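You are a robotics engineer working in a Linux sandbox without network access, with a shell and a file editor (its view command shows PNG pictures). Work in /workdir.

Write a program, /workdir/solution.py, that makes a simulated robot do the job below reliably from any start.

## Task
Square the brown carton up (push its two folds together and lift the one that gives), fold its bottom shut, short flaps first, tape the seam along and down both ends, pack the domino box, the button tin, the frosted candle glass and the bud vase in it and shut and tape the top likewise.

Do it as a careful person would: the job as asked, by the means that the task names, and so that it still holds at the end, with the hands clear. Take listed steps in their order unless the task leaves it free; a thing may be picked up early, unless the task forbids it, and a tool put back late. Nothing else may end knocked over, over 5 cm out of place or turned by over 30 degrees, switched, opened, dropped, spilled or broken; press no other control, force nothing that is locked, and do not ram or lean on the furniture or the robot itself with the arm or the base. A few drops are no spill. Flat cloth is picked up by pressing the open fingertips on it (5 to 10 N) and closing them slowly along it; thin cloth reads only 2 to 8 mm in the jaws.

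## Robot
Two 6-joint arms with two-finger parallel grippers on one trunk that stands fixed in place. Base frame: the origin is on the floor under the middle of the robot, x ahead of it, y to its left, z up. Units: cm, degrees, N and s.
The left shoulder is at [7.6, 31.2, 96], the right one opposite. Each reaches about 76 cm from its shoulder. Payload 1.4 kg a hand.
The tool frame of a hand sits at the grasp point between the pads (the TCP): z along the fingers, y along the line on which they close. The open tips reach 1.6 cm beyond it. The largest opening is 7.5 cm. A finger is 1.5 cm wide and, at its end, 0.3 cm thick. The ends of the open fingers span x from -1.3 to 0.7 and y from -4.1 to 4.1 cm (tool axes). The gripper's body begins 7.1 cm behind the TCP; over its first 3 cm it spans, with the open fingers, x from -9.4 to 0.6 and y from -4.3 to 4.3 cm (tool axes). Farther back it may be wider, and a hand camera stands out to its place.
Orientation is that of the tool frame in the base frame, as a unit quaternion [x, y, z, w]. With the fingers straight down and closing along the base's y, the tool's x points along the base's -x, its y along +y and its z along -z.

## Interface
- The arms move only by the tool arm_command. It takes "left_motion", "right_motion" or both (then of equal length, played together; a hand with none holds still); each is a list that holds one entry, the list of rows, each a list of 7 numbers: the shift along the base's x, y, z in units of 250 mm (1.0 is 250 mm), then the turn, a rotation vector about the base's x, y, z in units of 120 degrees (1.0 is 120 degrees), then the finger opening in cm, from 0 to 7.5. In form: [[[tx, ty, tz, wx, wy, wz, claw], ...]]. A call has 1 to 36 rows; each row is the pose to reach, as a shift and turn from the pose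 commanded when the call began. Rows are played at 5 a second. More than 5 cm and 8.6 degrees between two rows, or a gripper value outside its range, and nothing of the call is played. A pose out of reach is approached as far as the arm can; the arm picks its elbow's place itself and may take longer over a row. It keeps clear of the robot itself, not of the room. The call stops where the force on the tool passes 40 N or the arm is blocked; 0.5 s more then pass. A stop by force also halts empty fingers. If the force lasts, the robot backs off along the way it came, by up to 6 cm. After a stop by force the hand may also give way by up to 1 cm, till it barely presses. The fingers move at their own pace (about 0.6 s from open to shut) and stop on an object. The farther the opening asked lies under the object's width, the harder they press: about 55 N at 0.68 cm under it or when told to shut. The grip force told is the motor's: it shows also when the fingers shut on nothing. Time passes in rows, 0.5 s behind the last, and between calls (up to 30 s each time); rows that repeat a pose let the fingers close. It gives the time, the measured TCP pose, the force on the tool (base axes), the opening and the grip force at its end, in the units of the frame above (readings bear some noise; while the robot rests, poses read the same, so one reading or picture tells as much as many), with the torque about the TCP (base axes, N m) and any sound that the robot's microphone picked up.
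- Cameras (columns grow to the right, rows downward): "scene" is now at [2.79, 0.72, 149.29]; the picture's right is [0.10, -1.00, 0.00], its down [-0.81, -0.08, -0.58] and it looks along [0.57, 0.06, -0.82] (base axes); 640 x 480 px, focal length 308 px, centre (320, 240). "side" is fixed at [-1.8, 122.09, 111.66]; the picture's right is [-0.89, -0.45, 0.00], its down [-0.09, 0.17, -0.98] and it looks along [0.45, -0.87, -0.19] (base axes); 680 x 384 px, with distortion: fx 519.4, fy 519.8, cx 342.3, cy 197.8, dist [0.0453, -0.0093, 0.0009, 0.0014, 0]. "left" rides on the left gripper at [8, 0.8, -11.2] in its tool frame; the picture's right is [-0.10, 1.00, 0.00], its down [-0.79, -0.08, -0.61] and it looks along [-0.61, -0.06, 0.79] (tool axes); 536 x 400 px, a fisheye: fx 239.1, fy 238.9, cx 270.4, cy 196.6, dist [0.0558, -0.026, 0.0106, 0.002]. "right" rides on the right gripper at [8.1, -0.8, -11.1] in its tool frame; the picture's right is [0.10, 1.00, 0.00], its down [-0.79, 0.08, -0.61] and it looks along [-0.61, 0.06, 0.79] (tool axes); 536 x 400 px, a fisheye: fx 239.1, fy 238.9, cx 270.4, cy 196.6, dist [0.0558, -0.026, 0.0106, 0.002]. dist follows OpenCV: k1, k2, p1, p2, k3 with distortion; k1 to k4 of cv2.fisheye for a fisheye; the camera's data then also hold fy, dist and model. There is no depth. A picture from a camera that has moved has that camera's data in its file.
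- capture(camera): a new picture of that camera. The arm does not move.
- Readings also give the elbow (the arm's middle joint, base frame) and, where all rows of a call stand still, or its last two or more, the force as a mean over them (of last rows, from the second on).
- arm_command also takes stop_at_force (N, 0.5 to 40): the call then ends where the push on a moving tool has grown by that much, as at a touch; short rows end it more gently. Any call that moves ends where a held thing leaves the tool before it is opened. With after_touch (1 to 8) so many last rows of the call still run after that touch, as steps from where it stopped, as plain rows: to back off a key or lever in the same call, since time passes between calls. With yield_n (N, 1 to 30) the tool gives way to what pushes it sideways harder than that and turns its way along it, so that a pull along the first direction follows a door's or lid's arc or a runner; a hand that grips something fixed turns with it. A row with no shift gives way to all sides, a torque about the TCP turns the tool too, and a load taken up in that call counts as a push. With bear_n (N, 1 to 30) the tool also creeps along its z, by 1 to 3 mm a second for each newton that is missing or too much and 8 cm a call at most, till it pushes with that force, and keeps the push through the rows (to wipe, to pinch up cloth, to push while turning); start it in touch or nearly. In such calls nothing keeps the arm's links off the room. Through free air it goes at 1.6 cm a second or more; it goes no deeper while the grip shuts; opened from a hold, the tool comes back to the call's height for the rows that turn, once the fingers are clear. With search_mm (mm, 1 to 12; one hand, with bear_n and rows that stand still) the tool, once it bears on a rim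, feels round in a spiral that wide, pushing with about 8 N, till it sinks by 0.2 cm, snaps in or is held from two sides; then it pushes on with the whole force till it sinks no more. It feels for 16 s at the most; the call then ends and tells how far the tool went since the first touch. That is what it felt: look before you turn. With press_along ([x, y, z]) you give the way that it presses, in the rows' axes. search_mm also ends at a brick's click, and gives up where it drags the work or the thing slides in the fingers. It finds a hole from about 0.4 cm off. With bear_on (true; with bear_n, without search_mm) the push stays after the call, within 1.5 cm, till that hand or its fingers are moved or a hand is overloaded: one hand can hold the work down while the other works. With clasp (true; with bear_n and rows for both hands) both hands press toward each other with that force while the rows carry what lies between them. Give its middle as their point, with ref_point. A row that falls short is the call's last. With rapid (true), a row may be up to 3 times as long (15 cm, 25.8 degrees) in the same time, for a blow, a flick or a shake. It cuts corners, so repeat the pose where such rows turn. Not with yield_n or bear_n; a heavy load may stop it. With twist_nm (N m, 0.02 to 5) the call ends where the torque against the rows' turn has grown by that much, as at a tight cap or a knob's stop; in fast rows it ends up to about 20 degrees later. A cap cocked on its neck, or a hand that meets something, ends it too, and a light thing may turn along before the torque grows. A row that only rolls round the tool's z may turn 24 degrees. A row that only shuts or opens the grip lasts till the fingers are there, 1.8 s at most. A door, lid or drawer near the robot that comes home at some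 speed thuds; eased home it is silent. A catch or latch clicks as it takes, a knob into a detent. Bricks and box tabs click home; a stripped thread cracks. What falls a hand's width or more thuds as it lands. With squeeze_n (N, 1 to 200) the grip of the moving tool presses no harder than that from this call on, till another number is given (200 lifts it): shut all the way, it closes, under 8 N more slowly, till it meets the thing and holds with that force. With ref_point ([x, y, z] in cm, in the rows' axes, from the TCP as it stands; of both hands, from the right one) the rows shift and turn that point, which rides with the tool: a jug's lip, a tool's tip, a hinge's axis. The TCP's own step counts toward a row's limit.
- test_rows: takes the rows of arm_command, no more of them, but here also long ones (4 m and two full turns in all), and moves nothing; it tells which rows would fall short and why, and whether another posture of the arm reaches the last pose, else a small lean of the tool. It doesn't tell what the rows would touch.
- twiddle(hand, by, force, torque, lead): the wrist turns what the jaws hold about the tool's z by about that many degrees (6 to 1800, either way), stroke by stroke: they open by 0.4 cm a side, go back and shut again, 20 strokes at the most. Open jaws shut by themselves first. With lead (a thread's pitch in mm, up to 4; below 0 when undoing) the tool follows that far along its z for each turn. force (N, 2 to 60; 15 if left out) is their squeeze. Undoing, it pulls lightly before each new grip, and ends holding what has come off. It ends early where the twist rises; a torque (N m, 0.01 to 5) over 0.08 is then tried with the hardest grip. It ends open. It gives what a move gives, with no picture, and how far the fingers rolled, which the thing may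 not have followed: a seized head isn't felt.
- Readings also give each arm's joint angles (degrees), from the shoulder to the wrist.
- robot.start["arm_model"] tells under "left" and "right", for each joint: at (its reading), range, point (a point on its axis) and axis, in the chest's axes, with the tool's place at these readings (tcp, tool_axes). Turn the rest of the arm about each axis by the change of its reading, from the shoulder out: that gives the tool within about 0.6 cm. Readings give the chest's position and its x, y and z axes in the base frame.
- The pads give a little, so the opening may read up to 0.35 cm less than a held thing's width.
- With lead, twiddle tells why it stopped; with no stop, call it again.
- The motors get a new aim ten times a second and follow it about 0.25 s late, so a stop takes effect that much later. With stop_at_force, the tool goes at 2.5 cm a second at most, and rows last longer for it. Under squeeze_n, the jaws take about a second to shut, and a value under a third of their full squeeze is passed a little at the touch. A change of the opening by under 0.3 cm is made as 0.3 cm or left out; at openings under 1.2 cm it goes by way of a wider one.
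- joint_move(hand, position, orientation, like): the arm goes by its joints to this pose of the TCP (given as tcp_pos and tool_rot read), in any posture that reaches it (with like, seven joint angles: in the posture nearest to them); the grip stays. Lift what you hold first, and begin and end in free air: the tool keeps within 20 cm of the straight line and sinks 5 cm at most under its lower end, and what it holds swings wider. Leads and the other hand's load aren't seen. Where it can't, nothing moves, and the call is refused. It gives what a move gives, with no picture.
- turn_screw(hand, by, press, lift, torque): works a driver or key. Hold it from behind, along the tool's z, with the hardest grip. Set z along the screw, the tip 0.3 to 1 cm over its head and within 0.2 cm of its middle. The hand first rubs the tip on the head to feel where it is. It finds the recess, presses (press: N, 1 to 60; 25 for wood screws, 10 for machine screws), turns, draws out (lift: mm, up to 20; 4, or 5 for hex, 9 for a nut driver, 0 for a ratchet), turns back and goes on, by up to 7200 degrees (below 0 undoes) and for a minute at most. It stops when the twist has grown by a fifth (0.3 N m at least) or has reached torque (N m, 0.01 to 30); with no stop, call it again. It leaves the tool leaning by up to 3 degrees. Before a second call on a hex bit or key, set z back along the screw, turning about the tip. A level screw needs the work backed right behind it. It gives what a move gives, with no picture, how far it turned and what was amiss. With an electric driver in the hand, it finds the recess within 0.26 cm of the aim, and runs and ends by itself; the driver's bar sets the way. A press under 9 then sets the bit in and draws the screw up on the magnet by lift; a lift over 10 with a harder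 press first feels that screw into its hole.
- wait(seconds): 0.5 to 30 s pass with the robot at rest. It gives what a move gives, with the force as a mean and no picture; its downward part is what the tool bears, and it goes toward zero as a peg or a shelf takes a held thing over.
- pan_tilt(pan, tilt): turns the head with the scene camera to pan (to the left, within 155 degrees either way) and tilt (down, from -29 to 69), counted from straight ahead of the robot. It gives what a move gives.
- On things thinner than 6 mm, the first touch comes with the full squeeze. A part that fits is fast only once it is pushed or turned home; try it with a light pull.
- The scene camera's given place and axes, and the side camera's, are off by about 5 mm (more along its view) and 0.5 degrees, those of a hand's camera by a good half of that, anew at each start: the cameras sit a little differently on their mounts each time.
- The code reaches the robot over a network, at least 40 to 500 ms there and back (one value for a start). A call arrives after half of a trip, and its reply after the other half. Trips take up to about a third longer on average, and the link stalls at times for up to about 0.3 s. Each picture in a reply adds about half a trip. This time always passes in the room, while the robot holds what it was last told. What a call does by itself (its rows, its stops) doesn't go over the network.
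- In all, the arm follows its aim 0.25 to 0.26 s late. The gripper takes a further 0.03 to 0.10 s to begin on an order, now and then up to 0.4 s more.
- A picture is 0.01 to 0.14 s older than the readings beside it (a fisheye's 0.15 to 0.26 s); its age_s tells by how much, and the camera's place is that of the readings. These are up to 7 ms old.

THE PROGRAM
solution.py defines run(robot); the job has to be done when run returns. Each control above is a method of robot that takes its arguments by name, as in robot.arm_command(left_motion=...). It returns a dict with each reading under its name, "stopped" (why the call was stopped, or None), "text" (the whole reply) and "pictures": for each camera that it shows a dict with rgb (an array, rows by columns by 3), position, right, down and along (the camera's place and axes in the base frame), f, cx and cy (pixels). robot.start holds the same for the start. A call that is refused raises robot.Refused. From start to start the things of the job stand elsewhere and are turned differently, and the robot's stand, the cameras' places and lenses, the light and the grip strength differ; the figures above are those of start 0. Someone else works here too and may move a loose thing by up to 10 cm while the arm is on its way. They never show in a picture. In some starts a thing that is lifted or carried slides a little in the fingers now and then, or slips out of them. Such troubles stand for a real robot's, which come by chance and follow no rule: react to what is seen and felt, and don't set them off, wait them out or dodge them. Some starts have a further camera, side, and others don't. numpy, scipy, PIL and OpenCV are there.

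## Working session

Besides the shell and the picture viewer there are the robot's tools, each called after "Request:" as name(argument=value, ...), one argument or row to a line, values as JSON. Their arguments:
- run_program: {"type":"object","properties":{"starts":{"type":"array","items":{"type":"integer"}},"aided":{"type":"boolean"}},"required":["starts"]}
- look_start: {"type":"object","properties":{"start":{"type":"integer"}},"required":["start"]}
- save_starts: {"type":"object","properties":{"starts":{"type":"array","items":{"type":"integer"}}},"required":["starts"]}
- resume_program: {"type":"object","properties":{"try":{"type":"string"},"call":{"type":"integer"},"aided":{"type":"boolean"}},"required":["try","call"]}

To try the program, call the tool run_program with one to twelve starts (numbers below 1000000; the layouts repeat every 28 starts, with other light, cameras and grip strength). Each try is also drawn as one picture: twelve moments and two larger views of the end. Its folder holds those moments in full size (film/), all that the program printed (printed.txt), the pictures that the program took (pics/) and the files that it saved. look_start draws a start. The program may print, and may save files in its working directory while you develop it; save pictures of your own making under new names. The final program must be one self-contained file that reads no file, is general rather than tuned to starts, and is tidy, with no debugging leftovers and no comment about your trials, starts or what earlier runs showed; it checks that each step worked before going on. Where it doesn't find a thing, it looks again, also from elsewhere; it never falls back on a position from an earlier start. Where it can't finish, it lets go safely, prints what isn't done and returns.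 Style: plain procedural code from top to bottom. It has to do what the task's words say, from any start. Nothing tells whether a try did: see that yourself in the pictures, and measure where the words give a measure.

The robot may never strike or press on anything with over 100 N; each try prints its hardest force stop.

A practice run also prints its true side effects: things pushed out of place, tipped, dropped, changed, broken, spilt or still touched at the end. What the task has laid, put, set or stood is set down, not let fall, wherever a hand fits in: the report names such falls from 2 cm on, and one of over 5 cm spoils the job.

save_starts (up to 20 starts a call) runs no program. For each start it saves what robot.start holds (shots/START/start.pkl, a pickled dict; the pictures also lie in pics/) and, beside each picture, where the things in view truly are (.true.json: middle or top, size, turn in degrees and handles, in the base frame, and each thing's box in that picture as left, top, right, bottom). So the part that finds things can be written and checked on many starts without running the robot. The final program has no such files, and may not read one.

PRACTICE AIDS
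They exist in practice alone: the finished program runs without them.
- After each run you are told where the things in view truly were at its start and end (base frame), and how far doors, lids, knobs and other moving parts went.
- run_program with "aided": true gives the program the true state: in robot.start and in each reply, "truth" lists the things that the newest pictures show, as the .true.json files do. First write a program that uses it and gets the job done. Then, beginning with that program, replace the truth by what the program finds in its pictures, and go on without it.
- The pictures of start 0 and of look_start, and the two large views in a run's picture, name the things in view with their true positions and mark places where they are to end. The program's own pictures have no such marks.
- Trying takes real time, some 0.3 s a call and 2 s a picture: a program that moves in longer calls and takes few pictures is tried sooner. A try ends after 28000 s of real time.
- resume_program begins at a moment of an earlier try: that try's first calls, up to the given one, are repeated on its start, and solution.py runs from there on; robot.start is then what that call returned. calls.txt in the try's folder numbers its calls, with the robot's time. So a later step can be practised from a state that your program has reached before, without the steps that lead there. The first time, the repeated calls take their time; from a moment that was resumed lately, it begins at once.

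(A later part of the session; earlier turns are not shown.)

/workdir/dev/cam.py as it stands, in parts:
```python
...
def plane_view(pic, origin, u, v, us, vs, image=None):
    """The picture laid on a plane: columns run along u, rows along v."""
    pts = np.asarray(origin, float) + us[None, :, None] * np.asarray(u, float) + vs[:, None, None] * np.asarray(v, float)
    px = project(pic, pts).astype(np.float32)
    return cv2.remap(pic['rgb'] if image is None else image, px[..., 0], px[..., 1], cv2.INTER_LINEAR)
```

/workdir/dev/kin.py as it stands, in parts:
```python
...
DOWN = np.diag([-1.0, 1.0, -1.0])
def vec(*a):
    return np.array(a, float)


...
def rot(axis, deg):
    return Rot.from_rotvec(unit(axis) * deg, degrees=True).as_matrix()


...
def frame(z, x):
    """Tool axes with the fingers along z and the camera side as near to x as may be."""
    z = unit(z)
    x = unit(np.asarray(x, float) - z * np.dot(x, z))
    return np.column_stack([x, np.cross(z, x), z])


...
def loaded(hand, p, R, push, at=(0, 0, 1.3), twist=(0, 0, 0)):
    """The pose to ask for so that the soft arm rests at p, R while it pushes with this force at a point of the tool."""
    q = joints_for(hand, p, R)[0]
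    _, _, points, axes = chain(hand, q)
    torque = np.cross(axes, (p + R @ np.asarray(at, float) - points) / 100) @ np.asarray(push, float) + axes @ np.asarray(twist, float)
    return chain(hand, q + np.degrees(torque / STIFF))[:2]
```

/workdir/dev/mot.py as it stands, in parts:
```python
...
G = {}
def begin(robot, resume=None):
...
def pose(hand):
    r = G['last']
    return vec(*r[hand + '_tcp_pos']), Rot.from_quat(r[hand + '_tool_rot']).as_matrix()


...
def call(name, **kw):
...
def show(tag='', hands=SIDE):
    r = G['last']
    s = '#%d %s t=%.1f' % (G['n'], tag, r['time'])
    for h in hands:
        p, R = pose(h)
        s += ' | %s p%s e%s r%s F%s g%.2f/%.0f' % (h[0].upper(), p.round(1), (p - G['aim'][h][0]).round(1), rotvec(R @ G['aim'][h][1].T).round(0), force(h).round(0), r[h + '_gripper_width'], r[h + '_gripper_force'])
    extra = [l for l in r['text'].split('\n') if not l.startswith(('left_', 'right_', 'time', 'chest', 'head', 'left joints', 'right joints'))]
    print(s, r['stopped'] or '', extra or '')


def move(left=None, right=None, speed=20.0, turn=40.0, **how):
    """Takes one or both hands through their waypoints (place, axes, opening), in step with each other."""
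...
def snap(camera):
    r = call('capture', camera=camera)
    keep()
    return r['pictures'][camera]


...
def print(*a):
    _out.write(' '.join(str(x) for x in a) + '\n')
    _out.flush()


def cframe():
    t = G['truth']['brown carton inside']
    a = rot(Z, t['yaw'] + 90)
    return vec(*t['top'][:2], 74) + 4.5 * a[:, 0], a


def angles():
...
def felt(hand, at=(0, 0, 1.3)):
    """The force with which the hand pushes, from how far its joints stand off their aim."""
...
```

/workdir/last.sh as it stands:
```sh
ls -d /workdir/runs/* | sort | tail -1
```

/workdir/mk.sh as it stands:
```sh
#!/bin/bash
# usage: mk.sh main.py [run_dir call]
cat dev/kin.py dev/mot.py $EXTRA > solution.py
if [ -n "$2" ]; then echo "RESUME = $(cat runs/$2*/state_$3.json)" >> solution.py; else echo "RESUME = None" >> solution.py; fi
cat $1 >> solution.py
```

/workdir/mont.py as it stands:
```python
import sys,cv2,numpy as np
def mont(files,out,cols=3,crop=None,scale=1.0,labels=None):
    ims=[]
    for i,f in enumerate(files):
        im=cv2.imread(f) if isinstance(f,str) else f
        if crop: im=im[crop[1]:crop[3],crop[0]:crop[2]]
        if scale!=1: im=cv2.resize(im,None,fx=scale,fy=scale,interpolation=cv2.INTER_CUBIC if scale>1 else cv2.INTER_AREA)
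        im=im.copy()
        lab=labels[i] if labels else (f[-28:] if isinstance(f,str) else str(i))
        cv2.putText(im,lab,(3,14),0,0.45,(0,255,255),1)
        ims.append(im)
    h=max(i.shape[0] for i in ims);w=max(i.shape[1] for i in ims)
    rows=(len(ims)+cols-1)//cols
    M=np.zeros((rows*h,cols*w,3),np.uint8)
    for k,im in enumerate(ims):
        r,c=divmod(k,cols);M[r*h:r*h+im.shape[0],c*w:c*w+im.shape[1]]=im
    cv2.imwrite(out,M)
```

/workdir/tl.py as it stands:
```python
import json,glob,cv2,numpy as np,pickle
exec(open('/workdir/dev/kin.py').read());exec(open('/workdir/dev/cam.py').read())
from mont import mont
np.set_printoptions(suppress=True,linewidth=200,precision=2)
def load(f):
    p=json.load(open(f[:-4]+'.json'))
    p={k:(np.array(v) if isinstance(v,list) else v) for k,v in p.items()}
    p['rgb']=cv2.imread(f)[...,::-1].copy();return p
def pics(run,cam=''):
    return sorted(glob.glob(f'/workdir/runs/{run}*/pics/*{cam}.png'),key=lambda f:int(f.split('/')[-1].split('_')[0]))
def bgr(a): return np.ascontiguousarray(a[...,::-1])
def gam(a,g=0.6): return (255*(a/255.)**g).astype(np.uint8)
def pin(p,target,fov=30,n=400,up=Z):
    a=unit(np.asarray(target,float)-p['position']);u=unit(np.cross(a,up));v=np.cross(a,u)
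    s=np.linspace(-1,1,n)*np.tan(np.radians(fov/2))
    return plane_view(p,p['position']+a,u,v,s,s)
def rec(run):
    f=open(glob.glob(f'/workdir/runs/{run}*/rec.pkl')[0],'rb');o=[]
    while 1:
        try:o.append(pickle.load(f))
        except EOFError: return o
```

View /workdir/v/a.png

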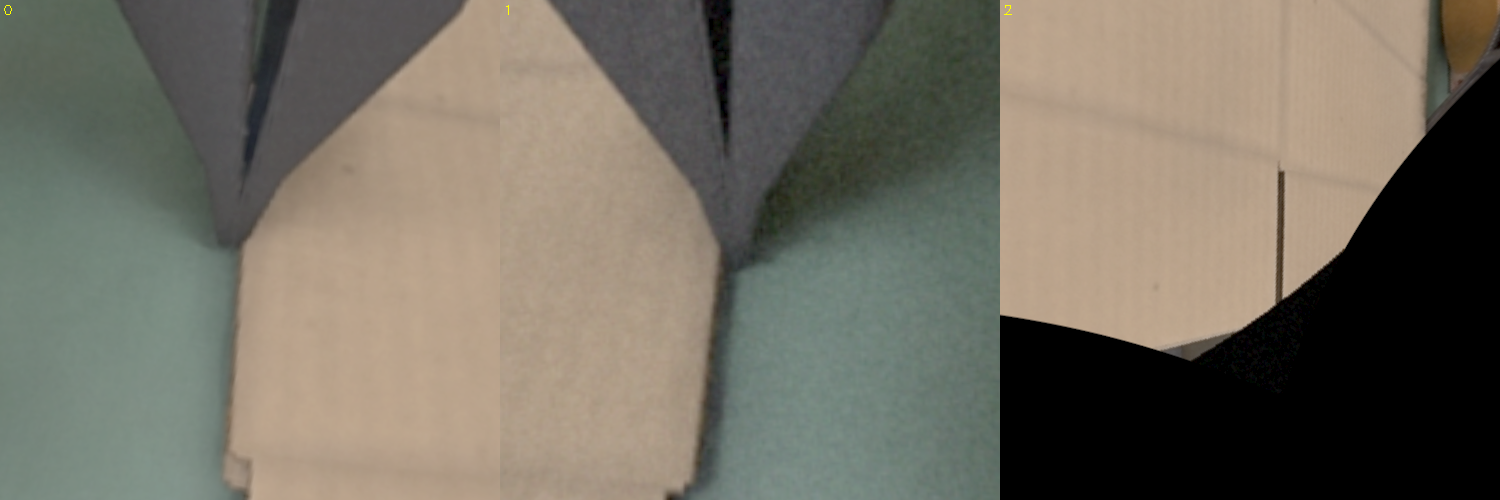

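```bash
cd /workdir; python3 - <<'E'
s=open('dev/mot.py').read()
s=s.replace("'left joints', 'right joints'))]","'left joints', 'right joints', 'stop'))]").replace("r['stopped'] or ''","(r['stopped'] or '')[:90]")
s+='''

def wall():
    for t in G['last'].get('truth') or []:
        if 'wall' in t['name']:
            return 180 - t['now'] if 'back' in t['name'] else t['now']
'''
open('dev/mot.py','w').write(s)
E
cat > dev/e2.py <<'E'
def run(robot):
    begin(robot)
    snap('scene')
    for lean_l, lean_r, up_r in ((45, 5, 0), (45, 45, 0), (45, 45, 0.4), (25, 25, 0), (15, 15, 0), (45, 15, 0)):
        print('VARIANT', lean_l, lean_r, up_r)
        c, A = cframe()
        W = lambda x, y, z: c + A @ vec(x, y, z)
        RL = A @ rot(X, -lean_l) @ DOWN
        RR = A @ rot(X, lean_r) @ DOWN
        TL = lambda y, z: W(0, y, z) - 1.5 * RL[:, 2]
        TR = lambda y, z: W(0, y, z) - 1.5 * RR[:, 2]
        move(left=(TL(12.5, 3), RL, 0), right=(TR(-27.5, 3), RR, 0))
        move(left=(TL(12.5, -0.8), RL, 0), right=(TR(-27.5, -0.8), RR, 0), speed=3)
        zl, zr = pose('left')[0][2], pose('right')[0][2]
        move(left=(TL(10, -0.3), RL, 0), right=(TR(-24.5, -0.3 + 2 * up_r), RR, 0), speed=3)
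        pl, pr = pose('left')[0], pose('right')[0]
        pl[2], pr[2] = zl, zr + up_r
        for F in (6, 13, 20, 27):
            r = move(left=(*loaded('left', pl, RL, A @ vec(0, -F, -2)), 0), right=(*loaded('right', pr, RR, A @ vec(0, F, 0)), 0), speed=8)
            angles()
            if r['stopped'] or wall() > 10: break
        snap('left'); snap('right')
        if wall() > 10: break
        move(left=(pl, RL, 0), right=(pr, RR, 0))
        move(left=(pl + 2 * Y, RL, 0), right=(pr - 2 * Y, RR, 0))
        snap('scene')
E
./mk.sh dev/e2.py
```

```text
(no output)
```

Request:
run_program(
  starts=[2],
  aided=true,
)

```text
start 2: the program ran to its end; ended at 80 s after 73 calls; force stops 0; side effects: spice tall4 tipped; spice tall4 was pushed out of place; picture: runs/009_start2/film.png
truly, at the start (base frame, cm): brown carton middle [45.9, 0.6, 74.2], turned -94.0 degrees; domino box middle [76.9, 38.0, 75.7], turned -177.0 degrees; brown carton inside top [41.4, 0.9, 81.8], turned -94.0 degrees; button tin middle [66.2, 24.9, 75.7], turned 152.0 degrees; frosted candle glass middle [71.4, -9.8, 77.2], turned 155.0 degrees; bud vase middle [73.3, -26.9, 77.6], turned -66.0 degrees; brown carton back bottom flap middle [35.9, -13.7, 75.1], turned to 0.0 degrees (shut 90.0, open 0.0); brown carton right bottom flap middle [36.0, -17.3, 74.4], turned to -0.0 degrees (shut 90.0, open 0.0); brown carton back wall middle [44.7, -14.4, 75.1], turned to 178.0 degrees (shut 90.0, open 0.0); short shaker middle [42.5, 40.0, 76.7], turned -101.0 degrees; brown carton front bottom flap middle [37.0, 1.2, 74.2], turned to 0.0 degrees (shut 90.0, open 0.0); brown carton left bottom flap middle [37.6, 4.7, 74.8], turned to 0.0 degrees (shut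 90.0, open 0.0); brown carton back top flap middle [53.6, -15.0, 75.1], turned to 0.0 degrees (shut 90.0, open 0.0); brown carton left wall middle [46.1, 4.1, 74.8], turned to 2.0 degrees (shut 90.0, open 0.0); tall shaker middle [46.5, 26.0, 78.7], turned -81.0 degrees; brown carton front top flap middle [54.7, -0.1, 74.2], turned to 0.0 degrees (shut 90.0, open 0.0)
truly, at the end (base frame, cm): brown carton middle [47.1, 23.8, 74.2], turned -96.0 degrees; domino box middle [76.9, 38.0, 75.7], turned -177.0 degrees; brown carton inside top [42.7, 24.3, 81.8], turned -96.0 degrees; button tin middle [66.2, 24.9, 75.7], turned 152.0 degrees; frosted candle glass middle [71.4, -9.8, 77.2], turned 155.0 degrees; bud vase middle [73.3, -26.9, 77.6], turned -66.0 degrees; brown carton left wall middle [47.5, 27.3, 74.8], turned to 2.0 degrees (shut 90.0, open 0.0); short shaker middle [42.5, 40.0, 76.7], turned -101.0 degrees; brown carton left top flap middle [56.0, 26.4, 74.8], turned to 0.1 degrees (shut 90.0, open 0.0); brown carton left bottom flap middle [39.1, 28.2, 74.8], turned to 0.1 degrees (shut 90.0, open 0.0); tall shaker middle [53.0, 44.5, 75.9], turned -40.0 degrees; brown carton front bottom flap middle [38.3, 24.8, 74.2], turned to 0.0 degrees (shut 90.0, open 0.0); brown carton right wall middle [45.2, 5.4, 74.4], turned to 2.0 degrees (shut 90.0, open 0.0); brown carton right bottom flap middle [36.7, 6.3, 74.4], turned to -0.1 degrees (shut 90.0, open 0.0); brown carton right top flap middle [53.6, 4.5, 74.4], turned to -0.1 degrees (shut 90.0, open 0.0); brown carton back wall middle [45.6, 8.9, 75.1], turned to 178.0 degrees (shut 90.0, open 0.0)
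truly, parts that move: brown carton back bottom flap turns from 90 (shut) to 0 (open) degrees: 0 at the start, 0 to 0.2 on the way, 0.2 at the end; brown carton right bottom flap turns from 90 (shut) to 0 (open) degrees: -0 at the start, -0.1 to -0 on the way, -0.1 at the end; brown carton back wall turns from 90 (shut) to 0 (open) degrees: 178 at the start, 178 to 178 on the way, 178 at the end; brown carton front bottom flap turns from 90 (shut) to 0 (open) degrees: 0 at the start, 0 to 0 on the way, 0 at the end; brown carton left bottom flap turns from 90 (shut) to 0 (open) degrees: 0 at the start, 0 to 0.1 on the way, 0.1 at the end; brown carton back top flap turns from 90 (shut) to 0 (open) degrees: 0 at the start, 0 to 0.2 on the way, 0.2 at the end; brown carton left wall turns from 90 (shut) to 0 (open) degrees: 2 at the start, 2 to 2 on the way, 2 at the end; brown carton front top flap turns from 90 (shut) to 0 (open) degrees: 0 at the start, 0 to 0 on the way, 0 at the end
```

```bash
cd /workdir; R=$(sh last.sh); cat $R/log.txt| sed 's/ r\[[^]]*\]//g; s/g0.00.3.//g; s/bot FBLR.* C / /' | cut -c1-150 
```

```text
VARIANT 45 5 0
#2  t=3.2 | L p[47.7 14.1 82.2] e[ 0.9 -0.1  4.2] F[-5.  3. 14.]  | R p[ 43.4 -27.1  79. ] e[-0.5 -0.1  0.5] F[-5. -1.  0.]   
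#3  t=5.2 | L p[49.6 12.9 82.1] e[ 2.8 -1.2  7.8] F[-6.  2. 22.]  | R p[ 44.5 -27.   75.7] e[ 0.5 -0.   1. ] F[-1.  1.  1.]   
#4  t=7.0 | L p[50.5 11.2 81.9] e[ 3.8 -0.5  7.1] F[ 0.  5. 19.]  | R p[ 44.3 -24.4  75.8] e[ 0.1 -0.4  0.6] F[-5. -2.  1.]   
#5  t=8.8 | L p[50.2  9.2 82.9] e[0.5 0.1 0.8] F[-8.  2.  1.]  | R p[ 44.3 -22.2  76.1] e[-0.4 -0.8 -0. ] F[-4. -1.  1.]   
      wall 2.0  [45.9, 3.9, 74.2] -94.0 0 I [41.4, 4.2, 81.8] -94.0
#6  t=10.0 | L p[49.1  6.8 83.8] e[0.3 0.4 0.4] F[-7.  1.  1.]  | R p[ 44.3 -19.   76.7] e[-0.6 -1.  -0.2] F[-4. -0.  0.]   
      wall 2.0  [46.4, 7.2, 74.2] -95.0 0 I [41.9, 7.6, 81.8] -95.0
#7  t=11.2 | L p[47.9  4.2 85. ] e[0.2 0.3 0.3] F[-0.  2.  1.]  | R p[ 44.5 -15.3  77.7] e[-0.5 -0.7 -0.3] F[-2. -0. -0.]   
      wall 2.0  [46.4, 7.2, 74.2] -95.0 0 I [41.9, 7.6, 81.8] -95.0
#8  t=12.6 | L p[46.6  1.8 86.3] e[0.  0.3 0.2] F[-4.  2.  0.]  | R p[ 44.3 -12.   79. ] e[-0.5 -0.7 -0.4] F[-4. -1. -0.]   
      wall 2.0  [46.4, 7.2, 74.2] -95.0 0 I [41.9, 7.6, 81.8] -95.0
#11  t=14.5 | L p[50.7 10.7 82.9] e[ 0.2 -0.5  0.8] F[-5. -0.  0.]  | R p[ 45.  -23.7  76.4] e[0.7 0.7 0.7] F[0. 0. 0.]   
#12  t=15.4 | L p[50.7 12.8 82.6] e[ 0.2 -0.4  0.6] F[-5.  1. -0.]  | R p[ 45.1 -26.2  76.3] e[0.8 0.2 0.6] F[0. 0. 1.]   
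VARIANT 45 45 0
#14  t=17.4 | L p[49.6 18.9 81.4] e[ 2.  -1.8  3.3] F[ 5. -2. 10.]  | R p[ 44.5 -21.6  78.7] e[ 0.6 -0.4  0.6] F[ 0. -0.  2.]   
#15  t=19.4 | L p[50.1 18.6 81.2] e[ 2.5 -2.1  7. ] F[-6. -3. 18.]  | R p[ 44.3 -21.4  75.1] e[ 0.4 -0.1  0.8] F[-0.  1.  3.]   
#16  t=21.2 | L p[49.8 17.4 81.3] e[ 2.4 -0.8  6.6] F[-1.  3. 18.]  | R p[ 44.6 -19.9  75.1] e[ 0.4 -1.6  0.4] F[ 4. -8.  4.]   
#17  t=22.9 | L p[49.3 15.3 82.1] e[0.2 0.  0.8] F[-6.  0.  1.]  | R p[ 44.5 -18.3  76.1] e[ 0.1 -0.4  0.1] F[-4.  1.  1.]   
      wall 2.0  [46.4, 8.7, 74.5] -96.0 1 I [41.9, 9.3, 82.1] -96.0
#18  t=23.9 | L p[48.5 13.1 82.9] e[0.2 0.5 0.4] F[-6.  0.  1.]  | R p[ 44.  -16.2  77.3] e[-0.1 -0.5 -0.1] F[-3. -1.  0.]   
      wall 2.0  [46.3, 10.8, 74.2] -96.0 0 I [41.9, 11.3, 81.9] -96.0
#19  t=24.9 | L p[47.6 10.5 84. ] e[0.2 0.4 0.2] F[-8.  0.  1.]  | R p[ 43.5 -14.   78.7] e[-0.1 -0.3 -0. ] F[-5.  0.  2.]   
      wall 2.0  [46.3, 10.8, 74.2] -96.0 0 I [41.9, 11.3, 81.9] -96.0
#20  t=26.0 | L p[46.6  8.  85.3] e[0.2 0.3 0.2] F[-7. -1.  1.]  | R p[ 43.3 -12.   80.2] e[ 0.2 -0.3  0.1] F[-4.  0.  2.]   
      wall 2.0  [46.3, 10.8, 74.2] -96.0 0 I [41.9, 11.3, 81.9] -96.0
#23  t=27.8 | L p[49.4 17.3 81.6] e[-0.4 -0.1  0.4] F[-5.  0.  1.]  | R p[ 45.  -19.2  76.2] e[0.4 0.6 1.1] F[-2.  1.  3.]   
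#24  t=28.6 | L p[50.  19.1 82. ] e[ 0.3 -0.3  0.8] F[-6. -1.  0.]  | R p[ 45.2 -21.3  75.7] e[0.6 0.5 0.6] F[-4.  1.  1.]   
VARIANT 45 45 0.4
#26  t=29.8 | L p[49.7 23.  81.2] e[ 1.9 -1.3  3.1] F[ 5. -0.  9.]  | R p[ 43.  -17.1  77.5] e[-0.4  0.4 -0.5] F[ 4. -1. -1.]   
#27  t=31.8 | L p[50.5 22.9 80.8] e[ 2.7 -1.4  6.5] F[-5. -3. 18.]  | R p[ 43.6 -17.2  75.3] e[0.3 0.3 1. ] F[-1.  1.  2.]   
#28  t=33.6 | L p[50.3 21.5 80.9] e[ 2.8 -0.4  6.1] F[ 0.  2. 19.]  | R p[ 43.6 -14.8  75.4] e[-0.1 -0.2 -0.2] F[ 2. -1. -1.]   
#29  t=35.5 | L p[50.1 19.4 81.6] e[0.4 0.1 0.8] F[-8. -1.  1.]  | R p[ 43.2 -13.6  75.6] e[-0.3 -0.6 -1.2] F[ 2. -1. -2.]   
      wall 2.0  [46.4, 13.1, 74.2] -98.0 0 I [41.9, 13.7, 81.9] -98.0
#30  t=36.6 | L p[49.1 16.9 82.3] e[0.2 0.4 0.3] F[-8. -1.  2.]  | R p[ 42.7 -11.4  76.8] e[-0.6 -0.5 -1.3] F[ 2. -1. -3.]   
      wall 2.0  [46.3, 15.3, 74.2] -99.0 0 I [41.9, 16.0, 81.8] -99.0
#31  t=37.7 | L p[48.6 14.2 83.6] e[0.5 0.4 0.3] F[-3.  0.  1.]  | R p[42.2 -9.3 78. ] e[-0.8 -0.4 -1.5] F[ 1. -1. -3.]   
      wall 2.0  [46.3, 15.3, 74.2] -99.0 0 I [41.9, 16.0, 81.8] -99.0
#32  t=38.7 | L p[47.7 11.8 85. ] e[0.5 0.4 0.3] F[-0. -1.  1.]  | R p[41.8 -7.6 79.6] e[-0.7 -0.4 -1.5] F[ 1. -1. -2.]   
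      wall 2.0  [46.3, 15.3, 74.2] -99.0 0 I [41.9, 16.0, 81.8] -99.0
#35  t=40.4 | L p[50.1 21.6 81.2] e[-0.2  0.1  0.4] F[-4. -1.  0.]  | R p[ 43.8 -14.4  75.8] e[0.2 0.4 0.2] F[ 1.  0. -1.]   
#36  t=41.2 | L p[51.  23.3 81.8] e[ 0.6 -0.1  1.1] F[-7. -2.  2.]  | R p[ 43.6 -16.6  75.6] e[-0.   0.2 -0.1] F[1. 0. 0.]   
VARIANT 25 25 0
#38  t=42.7 | L p[47.6 27.5 78. ] e[-0.8 -0.7 -0.4] F[ 7. -0. -1.]  | R p[ 41.6 -12.1  77.8] e[-0.4  0.4 -0.6] F[ 2.  1. -2.]   
#39  t=44.7 | L p[48.2 28.  77.5] e[-0.2 -0.2  2.9] F[ 3.  1. 11.]  | R p[ 42.1 -12.3  75.5] e[0.1 0.2 0.9] F[-2. -0.  3.]   
#40  t=46.5 | L p[48.4 25.5 76.9] e[ 0.4 -0.3  1.9] F[ 4. -1.  7.]  | R p[42.2 -9.8 75.6] e[-0.2 -0.3  0.6] F[-4. -2.  2.]   
#41  t=47.7 | L p[48.  23.3 77.5] e[0.6 0.5 0. ] F[ 2.  1. -0.]  | R p[42.6 -8.2 76.2] e[-0.5 -1.1 -0.6] F[ 1. -1. -0.]   
      wall 2.0  [46.7, 17.8, 74.2] -98.0 0 I [42.3, 18.5, 81.8] -98.0
#42  t=48.9 | L p[46.8 20.2 78.7] e[0.4 0.6 0.2] F[-2. -0.  0.]  | R p[43.1 -4.8 77.8] e[-0.7 -0.7 -1. ] F[-0. -1. -0.]   
      wall 2.0  [46.9, 19.2, 74.2] -98.0 0 I [42.4, 19.8, 81.8] -98.0
#43  t=50.1 | L p[45.8 17.  80.1] e[0.7 0.5 0.3] F[-1.  1.  1.]  | R p[43.4 -2.2 79.5] e[-0.7 -0.9 -1.5] F[-1. -1. -2.]   
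      wall 2.0  [46.9, 19.2, 74.2] -98.0 0 I [42.4, 19.8, 81.8] -98.0
#44  t=51.6 | L p[44.7 14.  81.6] e[0.6 0.4 0.4] F[-2.  0.  2.]  | R p[43.5  0.6 81.6] e[-0.6 -0.8 -1.7] F[ 0. -0. -2.]   
      wall 2.0  [46.9, 19.2, 74.2] -98.0 0 I [42.4, 19.8, 81.8] -98.0
#47  t=53.3 | L p[48.  24.8 77.6] e[-0.4 -0.8  0.2] F[-0. -0.  1.]  | R p[43.  -9.3 76.2] e[0.8 0.6 0.8] F[ 0. -0.  0.]   
#48  t=54.1 | L p[48.4 27.2 77.6] e[ 0.  -0.3  0.1] F[-5. -1.  0.]  | R p[ 42.9 -11.5  75.7] e[0.8 0.3 0.2] F[ 1.  0. -0.]   
VARIANT 15 15 0
#50  t=55.3 | L p[48.2 31.3 77. ] e[-0.5 -0.6 -1.5] F[ 4. -0. -3.]  | R p[43.8 -7.5 79.1] e[0.8 0.9 0.6] F[-3.  0.  1.]   
#51  t=57.4 | L p[49.1 31.8 76.1] e[ 0.5 -0.2  1.4] F[ 1. -1.  5.]  | R p[43.4 -8.  75.8] e[0.4 0.5 1.1] F[-0.  1.  2.]   
#52  t=59.2 | L p[48.7 30.4 75.9] e[0.4 1.  0.8] F[7. 3. 4.]  | R p[43.4 -6.3 75.6] e[ 0.  -0.9  0.5] F[-5. -4.  2.]   
#53  t=60.4 | L p[48.6 30.3 76. ] e[0.9 2.9 0. ] F[-6.  4.  1.]  | R p[43.5 -6.2 75.8] e[-1.  -3.2 -1.4] F[-0. -5. -1.]   
      wall 2.0  [46.9, 19.3, 74.2] -98.0 0 I [42.4, 19.9, 81.9] -98.0
#54  t=61.6 | L p[48.6 30.1 76. ] e[ 2.   6.3 -0.6] F[-3. 11.  1.]  | R p[43.6 -6.  75.8] e[-1.7 -6.7 -3.3] F[ -1. -10.  -1.]   
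      wall 2.0  [46.9, 19.3, 74.2] -98.0 0 I [42.5, 19.9, 81.9] -98.0
#55  t=62.9 | L p[48.5 29.8 76. ] e[ 3.2  9.4 -1.7] F[-4. 17.  1.]  | R p[43.6 -5.8 75.9] e[ -2.1 -10.   -5.7] F[ -2. -18.   0.]   
      wall 2.0  [46.9, 19.3, 74.2] -98.0 0 I [42.5, 19.9, 81.9] -98.0
#56  t=64.1 | L p[48.6 29.6 76.1] e[ 4.5 12.3 -2.9] F[-2. 24.  0.]  | R p[43.7 -5.6 76. ] e[ -2.  -13.   -8.3] F[ -4. -24.   0.]   
      wall 2.0  [47.0, 19.3, 74.2] -98.0 0 I [42.6, 19.9, 81.9] -98.0
#59  t=66.0 | L p[48.7 30.7 76.1] e[-0.1  0.2  0. ] F[2. 0. 0.]  | R p[43.5 -6.4 75.7] e[ 0.1 -0.  -0.1] F[ 2.  2. -1.]   
#60  t=66.9 | L p[48.6 32.6 76.2] e[-0.1  0.2  0.1] F[-5. -1.  1.]  | R p[43.7 -7.1 75.7] e[ 0.2  1.2 -0.1] F[ 5.  4. -1.]   
VARIANT 45 15 0
OUT OF REACH left -5.512089318690087 [-16.  84.  24.  94.  50. -32.]
#62  t=68.5 | L p[49.8 32.9 79.4] e[1.  0.2 1.4] F[-7. -4.  6.]  | R p[43.  -8.  77.6] e[ 0.   0.4 -0.8] F[ 3.  2. -1.]   
OUT OF REACH left -4.853589612806815 [-16.  85.  24.  93.  50. -32.]
#63  t=70.5 | L p[49.7 32.4 79.6] e[ 0.9 -0.3  5.3] F[-6. -2. 16.]  | R p[43.4 -7.8 75.8] e[0.4 0.5 1.2] F[-1.  0.  2.]   
#64  t=72.3 | L p[48.4 30.4 76.2] e[-0.   0.1  1.5] F[8. 6. 5.]  | R p[43.3 -6.4 75.7] e[-0.1 -1.   0.6] F[-7. -4.  2.]   
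#65  t=73.8 | L p[47.7 28.4 78.1] e[-0.2  0.3 -1.5] F[ 3.  2. -1.]  | R p[43.9 -4.2 76.3] e[-0.5 -1.1 -0.9] F[-2. -1. -1.]   
      wall 2.0  [47.0, 21.6, 74.2] -97.0 0 I [42.6, 22.1, 81.8] -97.0
OUT OF REACH left -1.260510653345591 [ -9.  76.  41.  89.  40. -27.]
#66  t=75.0 | L p[47.2 25.6 79.6] e[-0.1  0.3 -1.3] F[ 3.  0. -1.]  | R p[44.6 -0.4 77.8] e[-0.7 -1.  -1.4] F[-2. -1. -1.]   
      wall 2.0  [47.1, 23.8, 74.2] -96.0 0 I [42.7, 24.3, 81.8] -96.0
OUT OF REACH left -4.1154332715052675 [ -7.  76.  42.  92.  35. -26.]
#67  t=76.2 | L p[46.3 23.  80.6] e[-0.4  0.4 -1.6] F[ 6.  3. -2.]  | R p[44.8  3.1 79.3] e[-0.9 -1.  -2.3] F[ 0.  0. -1.]   
      wall 2.0  [47.1, 23.8, 74.2] -96.0 0 I [42.7, 24.3, 81.8] -96.0
OUT OF REACH left -6.970355881430521 [ -5.  76.  42.  95.  30. -24.]
#68  t=77.4 | L p[45.8 21.1 81.4] e[-0.4  0.9 -2.2] F[ 7.  2. -3.]  | R p[44.8  6.3 81.8] e[-0.8 -1.1 -2.5] F[ 1.  1. -1.]   ['left hand out of reach,
      wall 2.0  [47.1, 23.8, 74.2] -96.0 0 I [42.7, 24.3, 81.8] -96.0
OUT OF REACH left -5.490579347581047 [ -7.  76.  41.  93.  34. -25.]
#71  t=79.4 | L p[47.7 30.4 78.3] e[-0.7  0.1 -1.3] F[ 6.  2. -2.]  | R p[44.2 -5.5 76.8] e[0.8 0.9 1. ] F[0. 0. 1.]   
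OUT OF REACH left -3.0707733769472725 [-15.  79.  32.  91.  50. -32.]
#72  t=80.2 | L p[48.7 32.7 79.2] e[ 0.4  0.3 -0.4] F[-3. -1. -0.]  | R p[43.6 -8.1 75.9] e[0.3 0.3 0. ] F[3. 0. 0.]   
```

```bash
cd /workdir; cat > dev/e3.py <<'E'
def run(robot):
    begin(robot)
    RL = frame(vec(0.3, -1, 0.25), -Z)
    move(left=(vec(38, 12, 100), RL, 7.5))
    for yaw, g in ((0, 7.5), (90, 7.5), (90, 0), (-80, 0), (0, 0)):
        move(right=(vec(40, -14, 88), rot(Z, yaw) @ DOWN, g))
        call('wait', seconds=0.5)
        snap('left')
    move(left=(vec(38, 20, 95), DOWN, 7.5))
    move(right=(vec(35, -5, 104), frame(vec(0, 1, 0), -X), 7.5)); snap('scene')
    move(right=(vec(35, -5, 104), frame(vec(0, 1, 0), -Z), 7.5)); snap('scene')
E
./mk.sh dev/e3.py
```

```text
(no output)
```

Request:
run_program(
  starts=[2],
  aided=true,
)

```text
start 2: the program ran to its end; ended at 34 s after 21 calls; force stops 0; side effects: none; picture: runs/010_start2/film.png
truly, at the start (base frame, cm): brown carton middle [45.9, 0.6, 74.2], turned -94.0 degrees; domino box middle [76.9, 38.0, 75.7], turned -177.0 degrees; brown carton inside top [41.4, 0.9, 81.8], turned -94.0 degrees; button tin middle [66.2, 24.9, 75.7], turned 152.0 degrees; frosted candle glass middle [71.4, -9.8, 77.2], turned 155.0 degrees; bud vase middle [73.3, -26.9, 77.6], turned -66.0 degrees; brown carton back bottom flap middle [35.9, -13.7, 75.1], turned to 0.0 degrees (shut 90.0, open 0.0); brown carton right bottom flap middle [36.0, -17.3, 74.4], turned to -0.0 degrees (shut 90.0, open 0.0); brown carton back wall middle [44.7, -14.4, 75.1], turned to 178.0 degrees (shut 90.0, open 0.0); short shaker middle [42.5, 40.0, 76.7], turned -101.0 degrees; brown carton front bottom flap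 middle [37.0, 1.2, 74.2], turned to 0.0 degrees (shut 90.0, open 0.0); brown carton left bottom flap middle [37.6, 4.7, 74.8], turned to 0.0 degrees (shut 90.0, open 0.0); brown carton back top flap middle [53.6, -15.0, 75.1], turned to 0.0 degrees (shut 90.0, open 0.0); brown carton left wall middle [46.1, 4.1, 74.8], turned to 2.0 degrees (shut 90.0, open 0.0); tall shaker middle [46.5, 26.0, 78.7], turned -81.0 degrees; brown carton front top flap middle [54.7, -0.1, 74.2], turned to 0.0 degrees (shut 90.0, open 0.0)
truly, at the end (base frame, cm): brown carton middle [45.9, 0.6, 74.2], turned -94.0 degrees; domino box middle [76.9, 38.0, 75.7], turned -177.0 degrees; brown carton inside top [41.4, 0.9, 81.8], turned -94.0 degrees; button tin middle [66.2, 24.9, 75.7], turned 152.0 degrees; frosted candle glass middle [71.4, -9.8, 77.2], turned 155.0 degrees; bud vase middle [73.3, -26.9, 77.6], turned -66.0 degrees; tall shaker middle [46.5, 26.0, 78.7], turned -81.0 degrees; short shaker middle [42.5, 40.0, 76.7], turned -101.0 degrees; brown carton left bottom flap middle [37.6, 4.7, 74.8], turned to 0.0 degrees (shut 90.0, open 0.0); brown carton left wall middle [46.1, 4.1, 74.8], turned to 2.0 degrees (shut 90.0, open 0.0); brown carton back bottom flap middle [35.9, -13.7, 75.1], turned to 0.0 degrees (shut 90.0, open 0.0); brown carton front bottom flap middle [37.0, 1.2, 74.2], turned to 0.0 degrees (shut 90.0, open 0.0); brown carton back wall middle [44.7, -14.4, 75.1], turned to 178.0 degrees (shut 90.0, open 0.0); brown carton right bottom flap middle [36.0, -17.3, 74.4], turned to -0.0 degrees (shut 90.0, open 0.0); brown carton left top flap middle [54.6, 3.4, 74.8], turned to 0.0 degrees (shut 90.0, open 0.0); brown carton back top flap middle [53.6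, -15.0, 75.1], turned to 0.0 degrees (shut 90.0, open 0.0)
truly, parts that move: brown carton back bottom flap turns from 90 (shut) to 0 (open) degrees: 0 at the start, 0 to 0 on the way, 0 at the end; brown carton right bottom flap turns from 90 (shut) to 0 (open) degrees: -0 at the start, -0 to -0 on the way, -0 at the end; brown carton back wall turns from 90 (shut) to 0 (open) degrees: 178 at the start, 178 to 178 on the way, 178 at the end; brown carton front bottom flap turns from 90 (shut) to 0 (open) degrees: 0 at the start, 0 to 0 on the way, 0 at the end; brown carton left bottom flap turns from 90 (shut) to 0 (open) degrees: 0 at the start, 0 to 0 on the way, 0 at the end; brown carton back top flap turns from 90 (shut) to 0 (open) degrees: 0 at the start, 0 to 0 on the way, 0 at the end; brown carton left wall turns from 90 (shut) to 0 (open) degrees: 2 at the start, 2 to 2 on the way, 2 at the end; brown carton front top flap turns from 90 (shut) to 0 (open) degrees: 0 at the start, 0 to 0 on the way, 0 at the end
```

```bash
cd /workdir; grep OUT runs/010*/log.txt; python3 - <<'E'
from tl import *
R=rec('010');fs=pics('010','left')[1:]+pics('010','scene')[1:]
es=[R[i] for i in range(1,len(R)) if R[i]['n']!=R[i-1]['n'] and R[i]['r']['time']==R[i-1]['r']['time']]
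print([e['n'] for e in R],len(fs))
es=[e for e in R if e['n'] in (4,7,10,13,16,19,21)]
ims=[]
for f,e in zip(fs,es):
    p=load(f);t=vec(*e['r']['right_tcp_pos']);Q=Rot.from_quat(e['r']['right_tool_rot']).as_matrix()
    d=Q.T@(p['position']-t)
    u=Q[:,0] if abs(d[1])>abs(d[0]) else Q[:,1]
    k=14
    im=gam(bgr(plane_view(p,t,u,Q[:,2],np.arange(-14,14,1/k),np.arange(-32,5,1/k))),.5)
    for a in range(-14,14,2): cv2.line(im,((a+14)*k,0),((a+14)*k,37*k),(0,0,255) if a==0 else (150,150,0),1) if a%4==0 else 0
    for a in range(-32,5,4): cv2.line(im,(0,(a+32)*k),(28*k,(a+32)*k),(0,0,255) if a==0 else (150,150,0),1)
    ims.append(im);print(d)
mont(ims,'v/a.png',cols=4)
E
```

```text
OUT OF REACH left -32.063719012613205 [   3.   24.  151. -120.   24.   33.]
OUT OF REACH left -7.406399017321959 [  3.  13. 154. -95.  25.  21.]
[1, 2, 4, 5, 7, 8, 10, 11, 13, 14, 16, 17, 18, 19, 20, 21] 7
[ 6.55 38.63 -2.47]
[-38.75   7.39  -3.58]
[-38.72   7.3   -3.57]
[39.17  0.6  -3.22]
[ 7.36 38.73 -2.08]
[33.37 45.98  3.25]
[-44.25  33.7    5.93]
```

View /workdir/v/a.png

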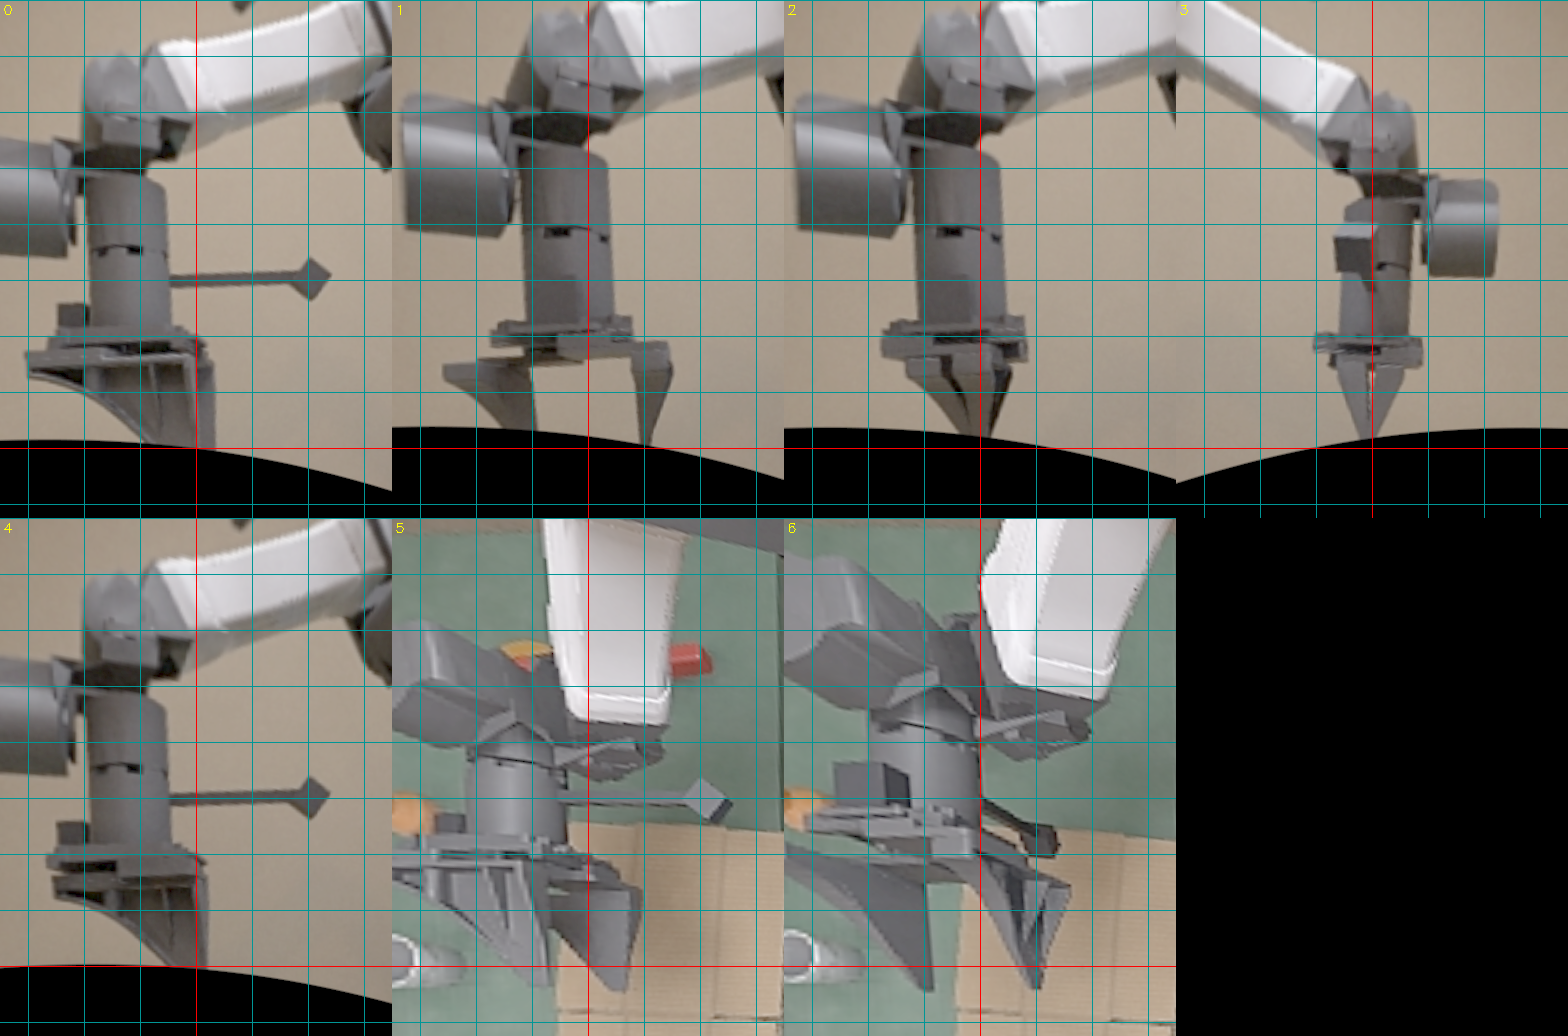

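```bash
cd /workdir
sed -i 's/for lean_l, lean_r, up_r in .*/for lean_l, lean_r, up_r in ((40, 5, 0), (40, 35, 0.4), (40, 35, 0), (25, 25, 0.3), (15, 15, 0), (40, 15, 0)):/; s/snap(.left.); snap(.right.)/print(pose("left")[0], pose("right")[0], felt("left").round(0), felt("right").round(0))/' dev/e2.py; ./mk.sh dev/e2.py
```

```text
(no output)
```

Request:
run_program(
  starts=[6],
  aided=true,
)

```text
start 6: the program ran to its end; ended at 74 s after 61 calls; force stops 1, the hardest at 40 N; side effects: spice tall4 is still touched; picture: runs/011_start6/film.png
truly, at the start (base frame, cm): brown carton middle [46.4, -4.3, 74.2], turned -82.0 degrees; domino box middle [64.8, 27.9, 75.7], turned 166.0 degrees; brown carton inside top [42.0, -4.9, 81.8], turned -82.0 degrees; button tin middle [64.5, 39.4, 75.7], turned 34.0 degrees; frosted candle glass middle [64.4, 0.4, 77.2], turned -70.0 degrees; bud vase middle [70.5, -11.4, 77.6], turned -121.0 degrees; brown carton back bottom flap middle [39.8, -20.4, 75.1], turned to 0.0 degrees (shut 90.0, open 0.0); brown carton front bottom flap middle [37.6, -5.6, 74.2], turned to 0.0 degrees (shut 90.0, open 0.0); brown carton left bottom flap middle [37.5, -2.0, 74.8], turned to 0.0 degrees (shut 90.0, open 0.0); short shaker middle [42.5, 40.0, 76.7], turned -101.0 degrees; brown carton back wall middle [48.6, -19.1, 75.1], turned to 178.0 degrees (shut 90.0, open 0.0); brown carton left wall middle [45.9, -0.8, 74.8], turned to 2.0 degrees (shut 90.0, open 0.0); brown carton back top flap middle [57.4, -17.8, 75.1], turned to 0.0 degrees (shut 90.0, open 0.0); brown carton front top flap middle [55.2, -3.0, 74.2], turned to 0.0 degrees (shut 90.0, open 0.0); brown carton left top flap middle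 [54.3, 0.4, 74.8], turned to 0.0 degrees (shut 90.0, open 0.0); tall shaker middle [46.5, 26.0, 78.7], turned -81.0 degrees
truly, at the end (base frame, cm): brown carton middle [47.1, -8.3, 74.2], turned -84.0 degrees; domino box middle [64.8, 27.9, 75.7], turned 166.0 degrees; brown carton inside top [42.7, -8.8, 81.8], turned -84.0 degrees; button tin middle [64.5, 39.4, 75.7], turned 34.0 degrees; frosted candle glass middle [64.4, 0.4, 77.2], turned -70.0 degrees; bud vase middle [70.5, -11.4, 77.6], turned -121.0 degrees; brown carton right wall middle [49.0, -26.8, 74.4], turned to 2.0 degrees (shut 90.0, open 0.0); tall shaker middle [45.6, 29.2, 78.7], turned -76.0 degrees; brown carton right bottom flap middle [40.6, -27.6, 74.4], turned to 0.0 degrees (shut 90.0, open 0.0); brown carton back wall middle [48.7, -23.3, 75.1], turned to 178.0 degrees (shut 90.0, open 0.0); red tape gun middle [55.5, -45.6, 76.9], turned -3.0 degrees; brown carton back bottom flap middle [39.8, -24.2, 75.1], turned to 0.1 degrees (shut 90.0, open 0.0); brown carton back top flap middle [57.5, -22.3, 75.1], turned to 0.1 degrees (shut 90.0, open 0.0); short shaker middle [42.5, 40.0, 76.7], turned -101.0 degrees; brown carton left top flap middle [55.2, -4.0, 74.8], turned to 0.0 degrees (shut 90.0, open 0.0); brown carton left wall middle [46.8, -4.8, 74.8], turned to 2.0 degrees (shut 90.0, open 0.0)
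truly, parts that move: brown carton back bottom flap turns from 90 (shut) to 0 (open) degrees: 0 at the start, 0 to 0.1 on the way, 0.1 at the end; brown carton front bottom flap turns from 90 (shut) to 0 (open) degrees: 0 at the start, 0 to 0.1 on the way, 0.1 at the end; brown carton left bottom flap turns from 90 (shut) to 0 (open) degrees: 0 at the start, 0 to 0 on the way, 0 at the end; brown carton back wall turns from 90 (shut) to 0 (open) degrees: 178 at the start, 178 to 178 on the way, 178 at the end; brown carton left wall turns from 90 (shut) to 0 (open) degrees: 2 at the start, 2 to 2 on the way, 2 at the end; brown carton back top flap turns from 90 (shut) to 0 (open) degrees: 0 at the start, 0 to 0.1 on the way, 0.1 at the end; brown carton front top flap turns from 90 (shut) to 0 (open) degrees: 0 at the start, 0 to 0 on the way, 0 at the end; brown carton left top flap turns from 90 (shut) to 0 (open) degrees: 0 at the start, 0 to 0 on the way, 0 at the end
```

```bash
cd /workdir; R=$(sh last.sh); grep -v '^#' $R/log.txt| sed 's/bot FBLR.* C / /; s/ I .*//' | cut -c1-150; grep -c stopped $R/log.txt 
```

```text
VARIANT 40 5 0
      wall 2.0  [46.5, -4.7, 74.3] -81.0 1
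      wall 2.0  [46.6, -4.7, 74.4] -81.0 1
      wall 2.0  [46.6, -4.7, 74.4] -81.0 1
      wall 2.0  [46.6, -4.7, 74.4] -81.0 1
[44.64  6.16 75.77] [ 50.28 -29.76  76.32] [  4. -26.  -3.] [-4. 26. -2.]
VARIANT 40 35 0.4
OUT OF REACH right -13.175431717894007 [-13.  87.  14.  94.  58. -26.]
OUT OF REACH right -12.95174998629455 [-13.  87.  14.  93.  58. -26.]
OUT OF REACH right -10.788589767962744 [-12.  91.  14.  90.  58. -25.]
OUT OF REACH right -4.159282264833464 [ -9.  86.  20.  91.  52. -22.]
      wall 2.0  [46.4, -4.3, 74.7] -81.0 3
OUT OF REACH right -6.238982651455132 [ -7.  86.  20.  94.  47. -21.]
      wall 2.0  [46.4, -4.2, 74.7] -81.0 3
OUT OF REACH right -9.20644001278086 [ -4.  86.  20.  97.  41. -20.]
      wall 2.0  [46.1, -4.2, 74.4] -82.0 1
OUT OF REACH right -12.173896922406968 [ -2.  87.  21. 100.  35. -18.]
      wall 2.0  [46.2, -4.2, 74.4] -82.0 1
[44.7   6.91 75.33] [ 50.66 -30.24  76.55] [  4. -25.  -0.] [-6. 25.  4.]
OUT OF REACH right -13.144921985970697 [ -5.  89.  14. 101.  41. -19.]
OUT OF REACH right -14.01329350101538 [-13.  88.  14.  93.  58. -26.]
VARIANT 40 35 0
OUT OF REACH right -4.167940782551613 [-12.  87.  20.  92.  53. -25.]
      wall 2.0  [46.1, -4.2, 74.2] -82.0 0
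OUT OF REACH right -7.002202153762852 [-10.  88.  20.  95.  47. -24.]
      wall 2.0  [46.1, -4.1, 74.2] -82.0 0
OUT OF REACH right -10.334444630965052 [ -8.  88.  20.  98.  42. -23.]
      wall 2.0  [46.0, -3.0, 74.2] -82.0 0
OUT OF REACH right -13.666686532401116 [ -6.  88.  21. 102.  36. -21.]
      wall 2.0  [46.0, -3.0, 74.2] -82.0 0
[44.32  3.22 78.44] [ 48.55 -25.05  78.23] [ 1. -7.  2.] [-5.  8.  5.]
OUT OF REACH right -14.261808642871728 [ -8.  91.  14. 102.  42. -22.]
OUT OF REACH right -14.921717056354314 [-16.  90.  14.  93.  59. -29.]
VARIANT 25 25 0.3
OUT OF REACH right -34.00738409006003 [-15.  85.  14.  94.  68. -31.]
OUT OF REACH right -32.43842440264277 [-15.  89.  14.  90.  68. -31.]
OUT OF REACH right -30.320278198834863 [-15.  89.  14.  90.  68. -31.]
OUT OF REACH right -17.77620661479663 [-12.  87.  14.  92.  66. -28.]
      wall 2.0  [46.7, -10.3, 74.2] -81.0 0
OUT OF REACH right -12.253454772791471 [ -9.  86.  15. 100.  57. -26.]
      wall 2.0  [46.7, -10.3, 74.2] -81.0 0
OUT OF REACH right -16.44735764870343 [ -6.  87.  15. 104.  51. -25.]
      wall 2.0  [46.7, -10.3, 74.2] -81.0 0
OUT OF REACH right -20.641168107609303 [ -4.  87.  16. 109.  45. -23.]
      wall 2.0  [46.7, -10.3, 74.2] -81.0 0
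[49.65  2.72 82.53] [ 45.63 -22.7   83.34] [ 11. -31. -17.] [-5. -3.  4.]
OUT OF REACH right -17.791779590201728 [ -7.  87.  14. 106.  51. -24.]
OUT OF REACH right -19.039222560258196 [-15.  86.  14.  93.  68. -31.]
VARIANT 15 15 0
OUT OF REACH right -5.523242996072479 [-14.  82.  18.  88.  72. -27.]
      wall 2.0  [46.9, -9.5, 74.2] -82.0 0
      wall 2.0  [46.9, -9.5, 74.2] -82.0 0
      wall 2.0  [46.9, -9.5, 74.2] -82.0 0
      wall 2.0  [46.9, -9.5, 74.2] -82.0 0
[50.31  1.04 82.37] [ 44.84 -21.83  82.78] [  7. -22. -15.] [-5. -0. -0.]
VARIANT 40 15 0
      wall 2.0  [47.1, -8.3, 74.2] -84.0 0
      wall 2.0  [47.1, -8.3, 74.2] -84.0 0
      wall 2.0  [47.1, -8.3, 74.2] -84.0 0
      wall 2.0  [47.1, -8.3, 74.2] -84.0 0
[47.96  7.49 80.4 ] [ 44.67 -21.19  82.31] [ 11. -36. -14.] [-4. -1.  0.]
1
```

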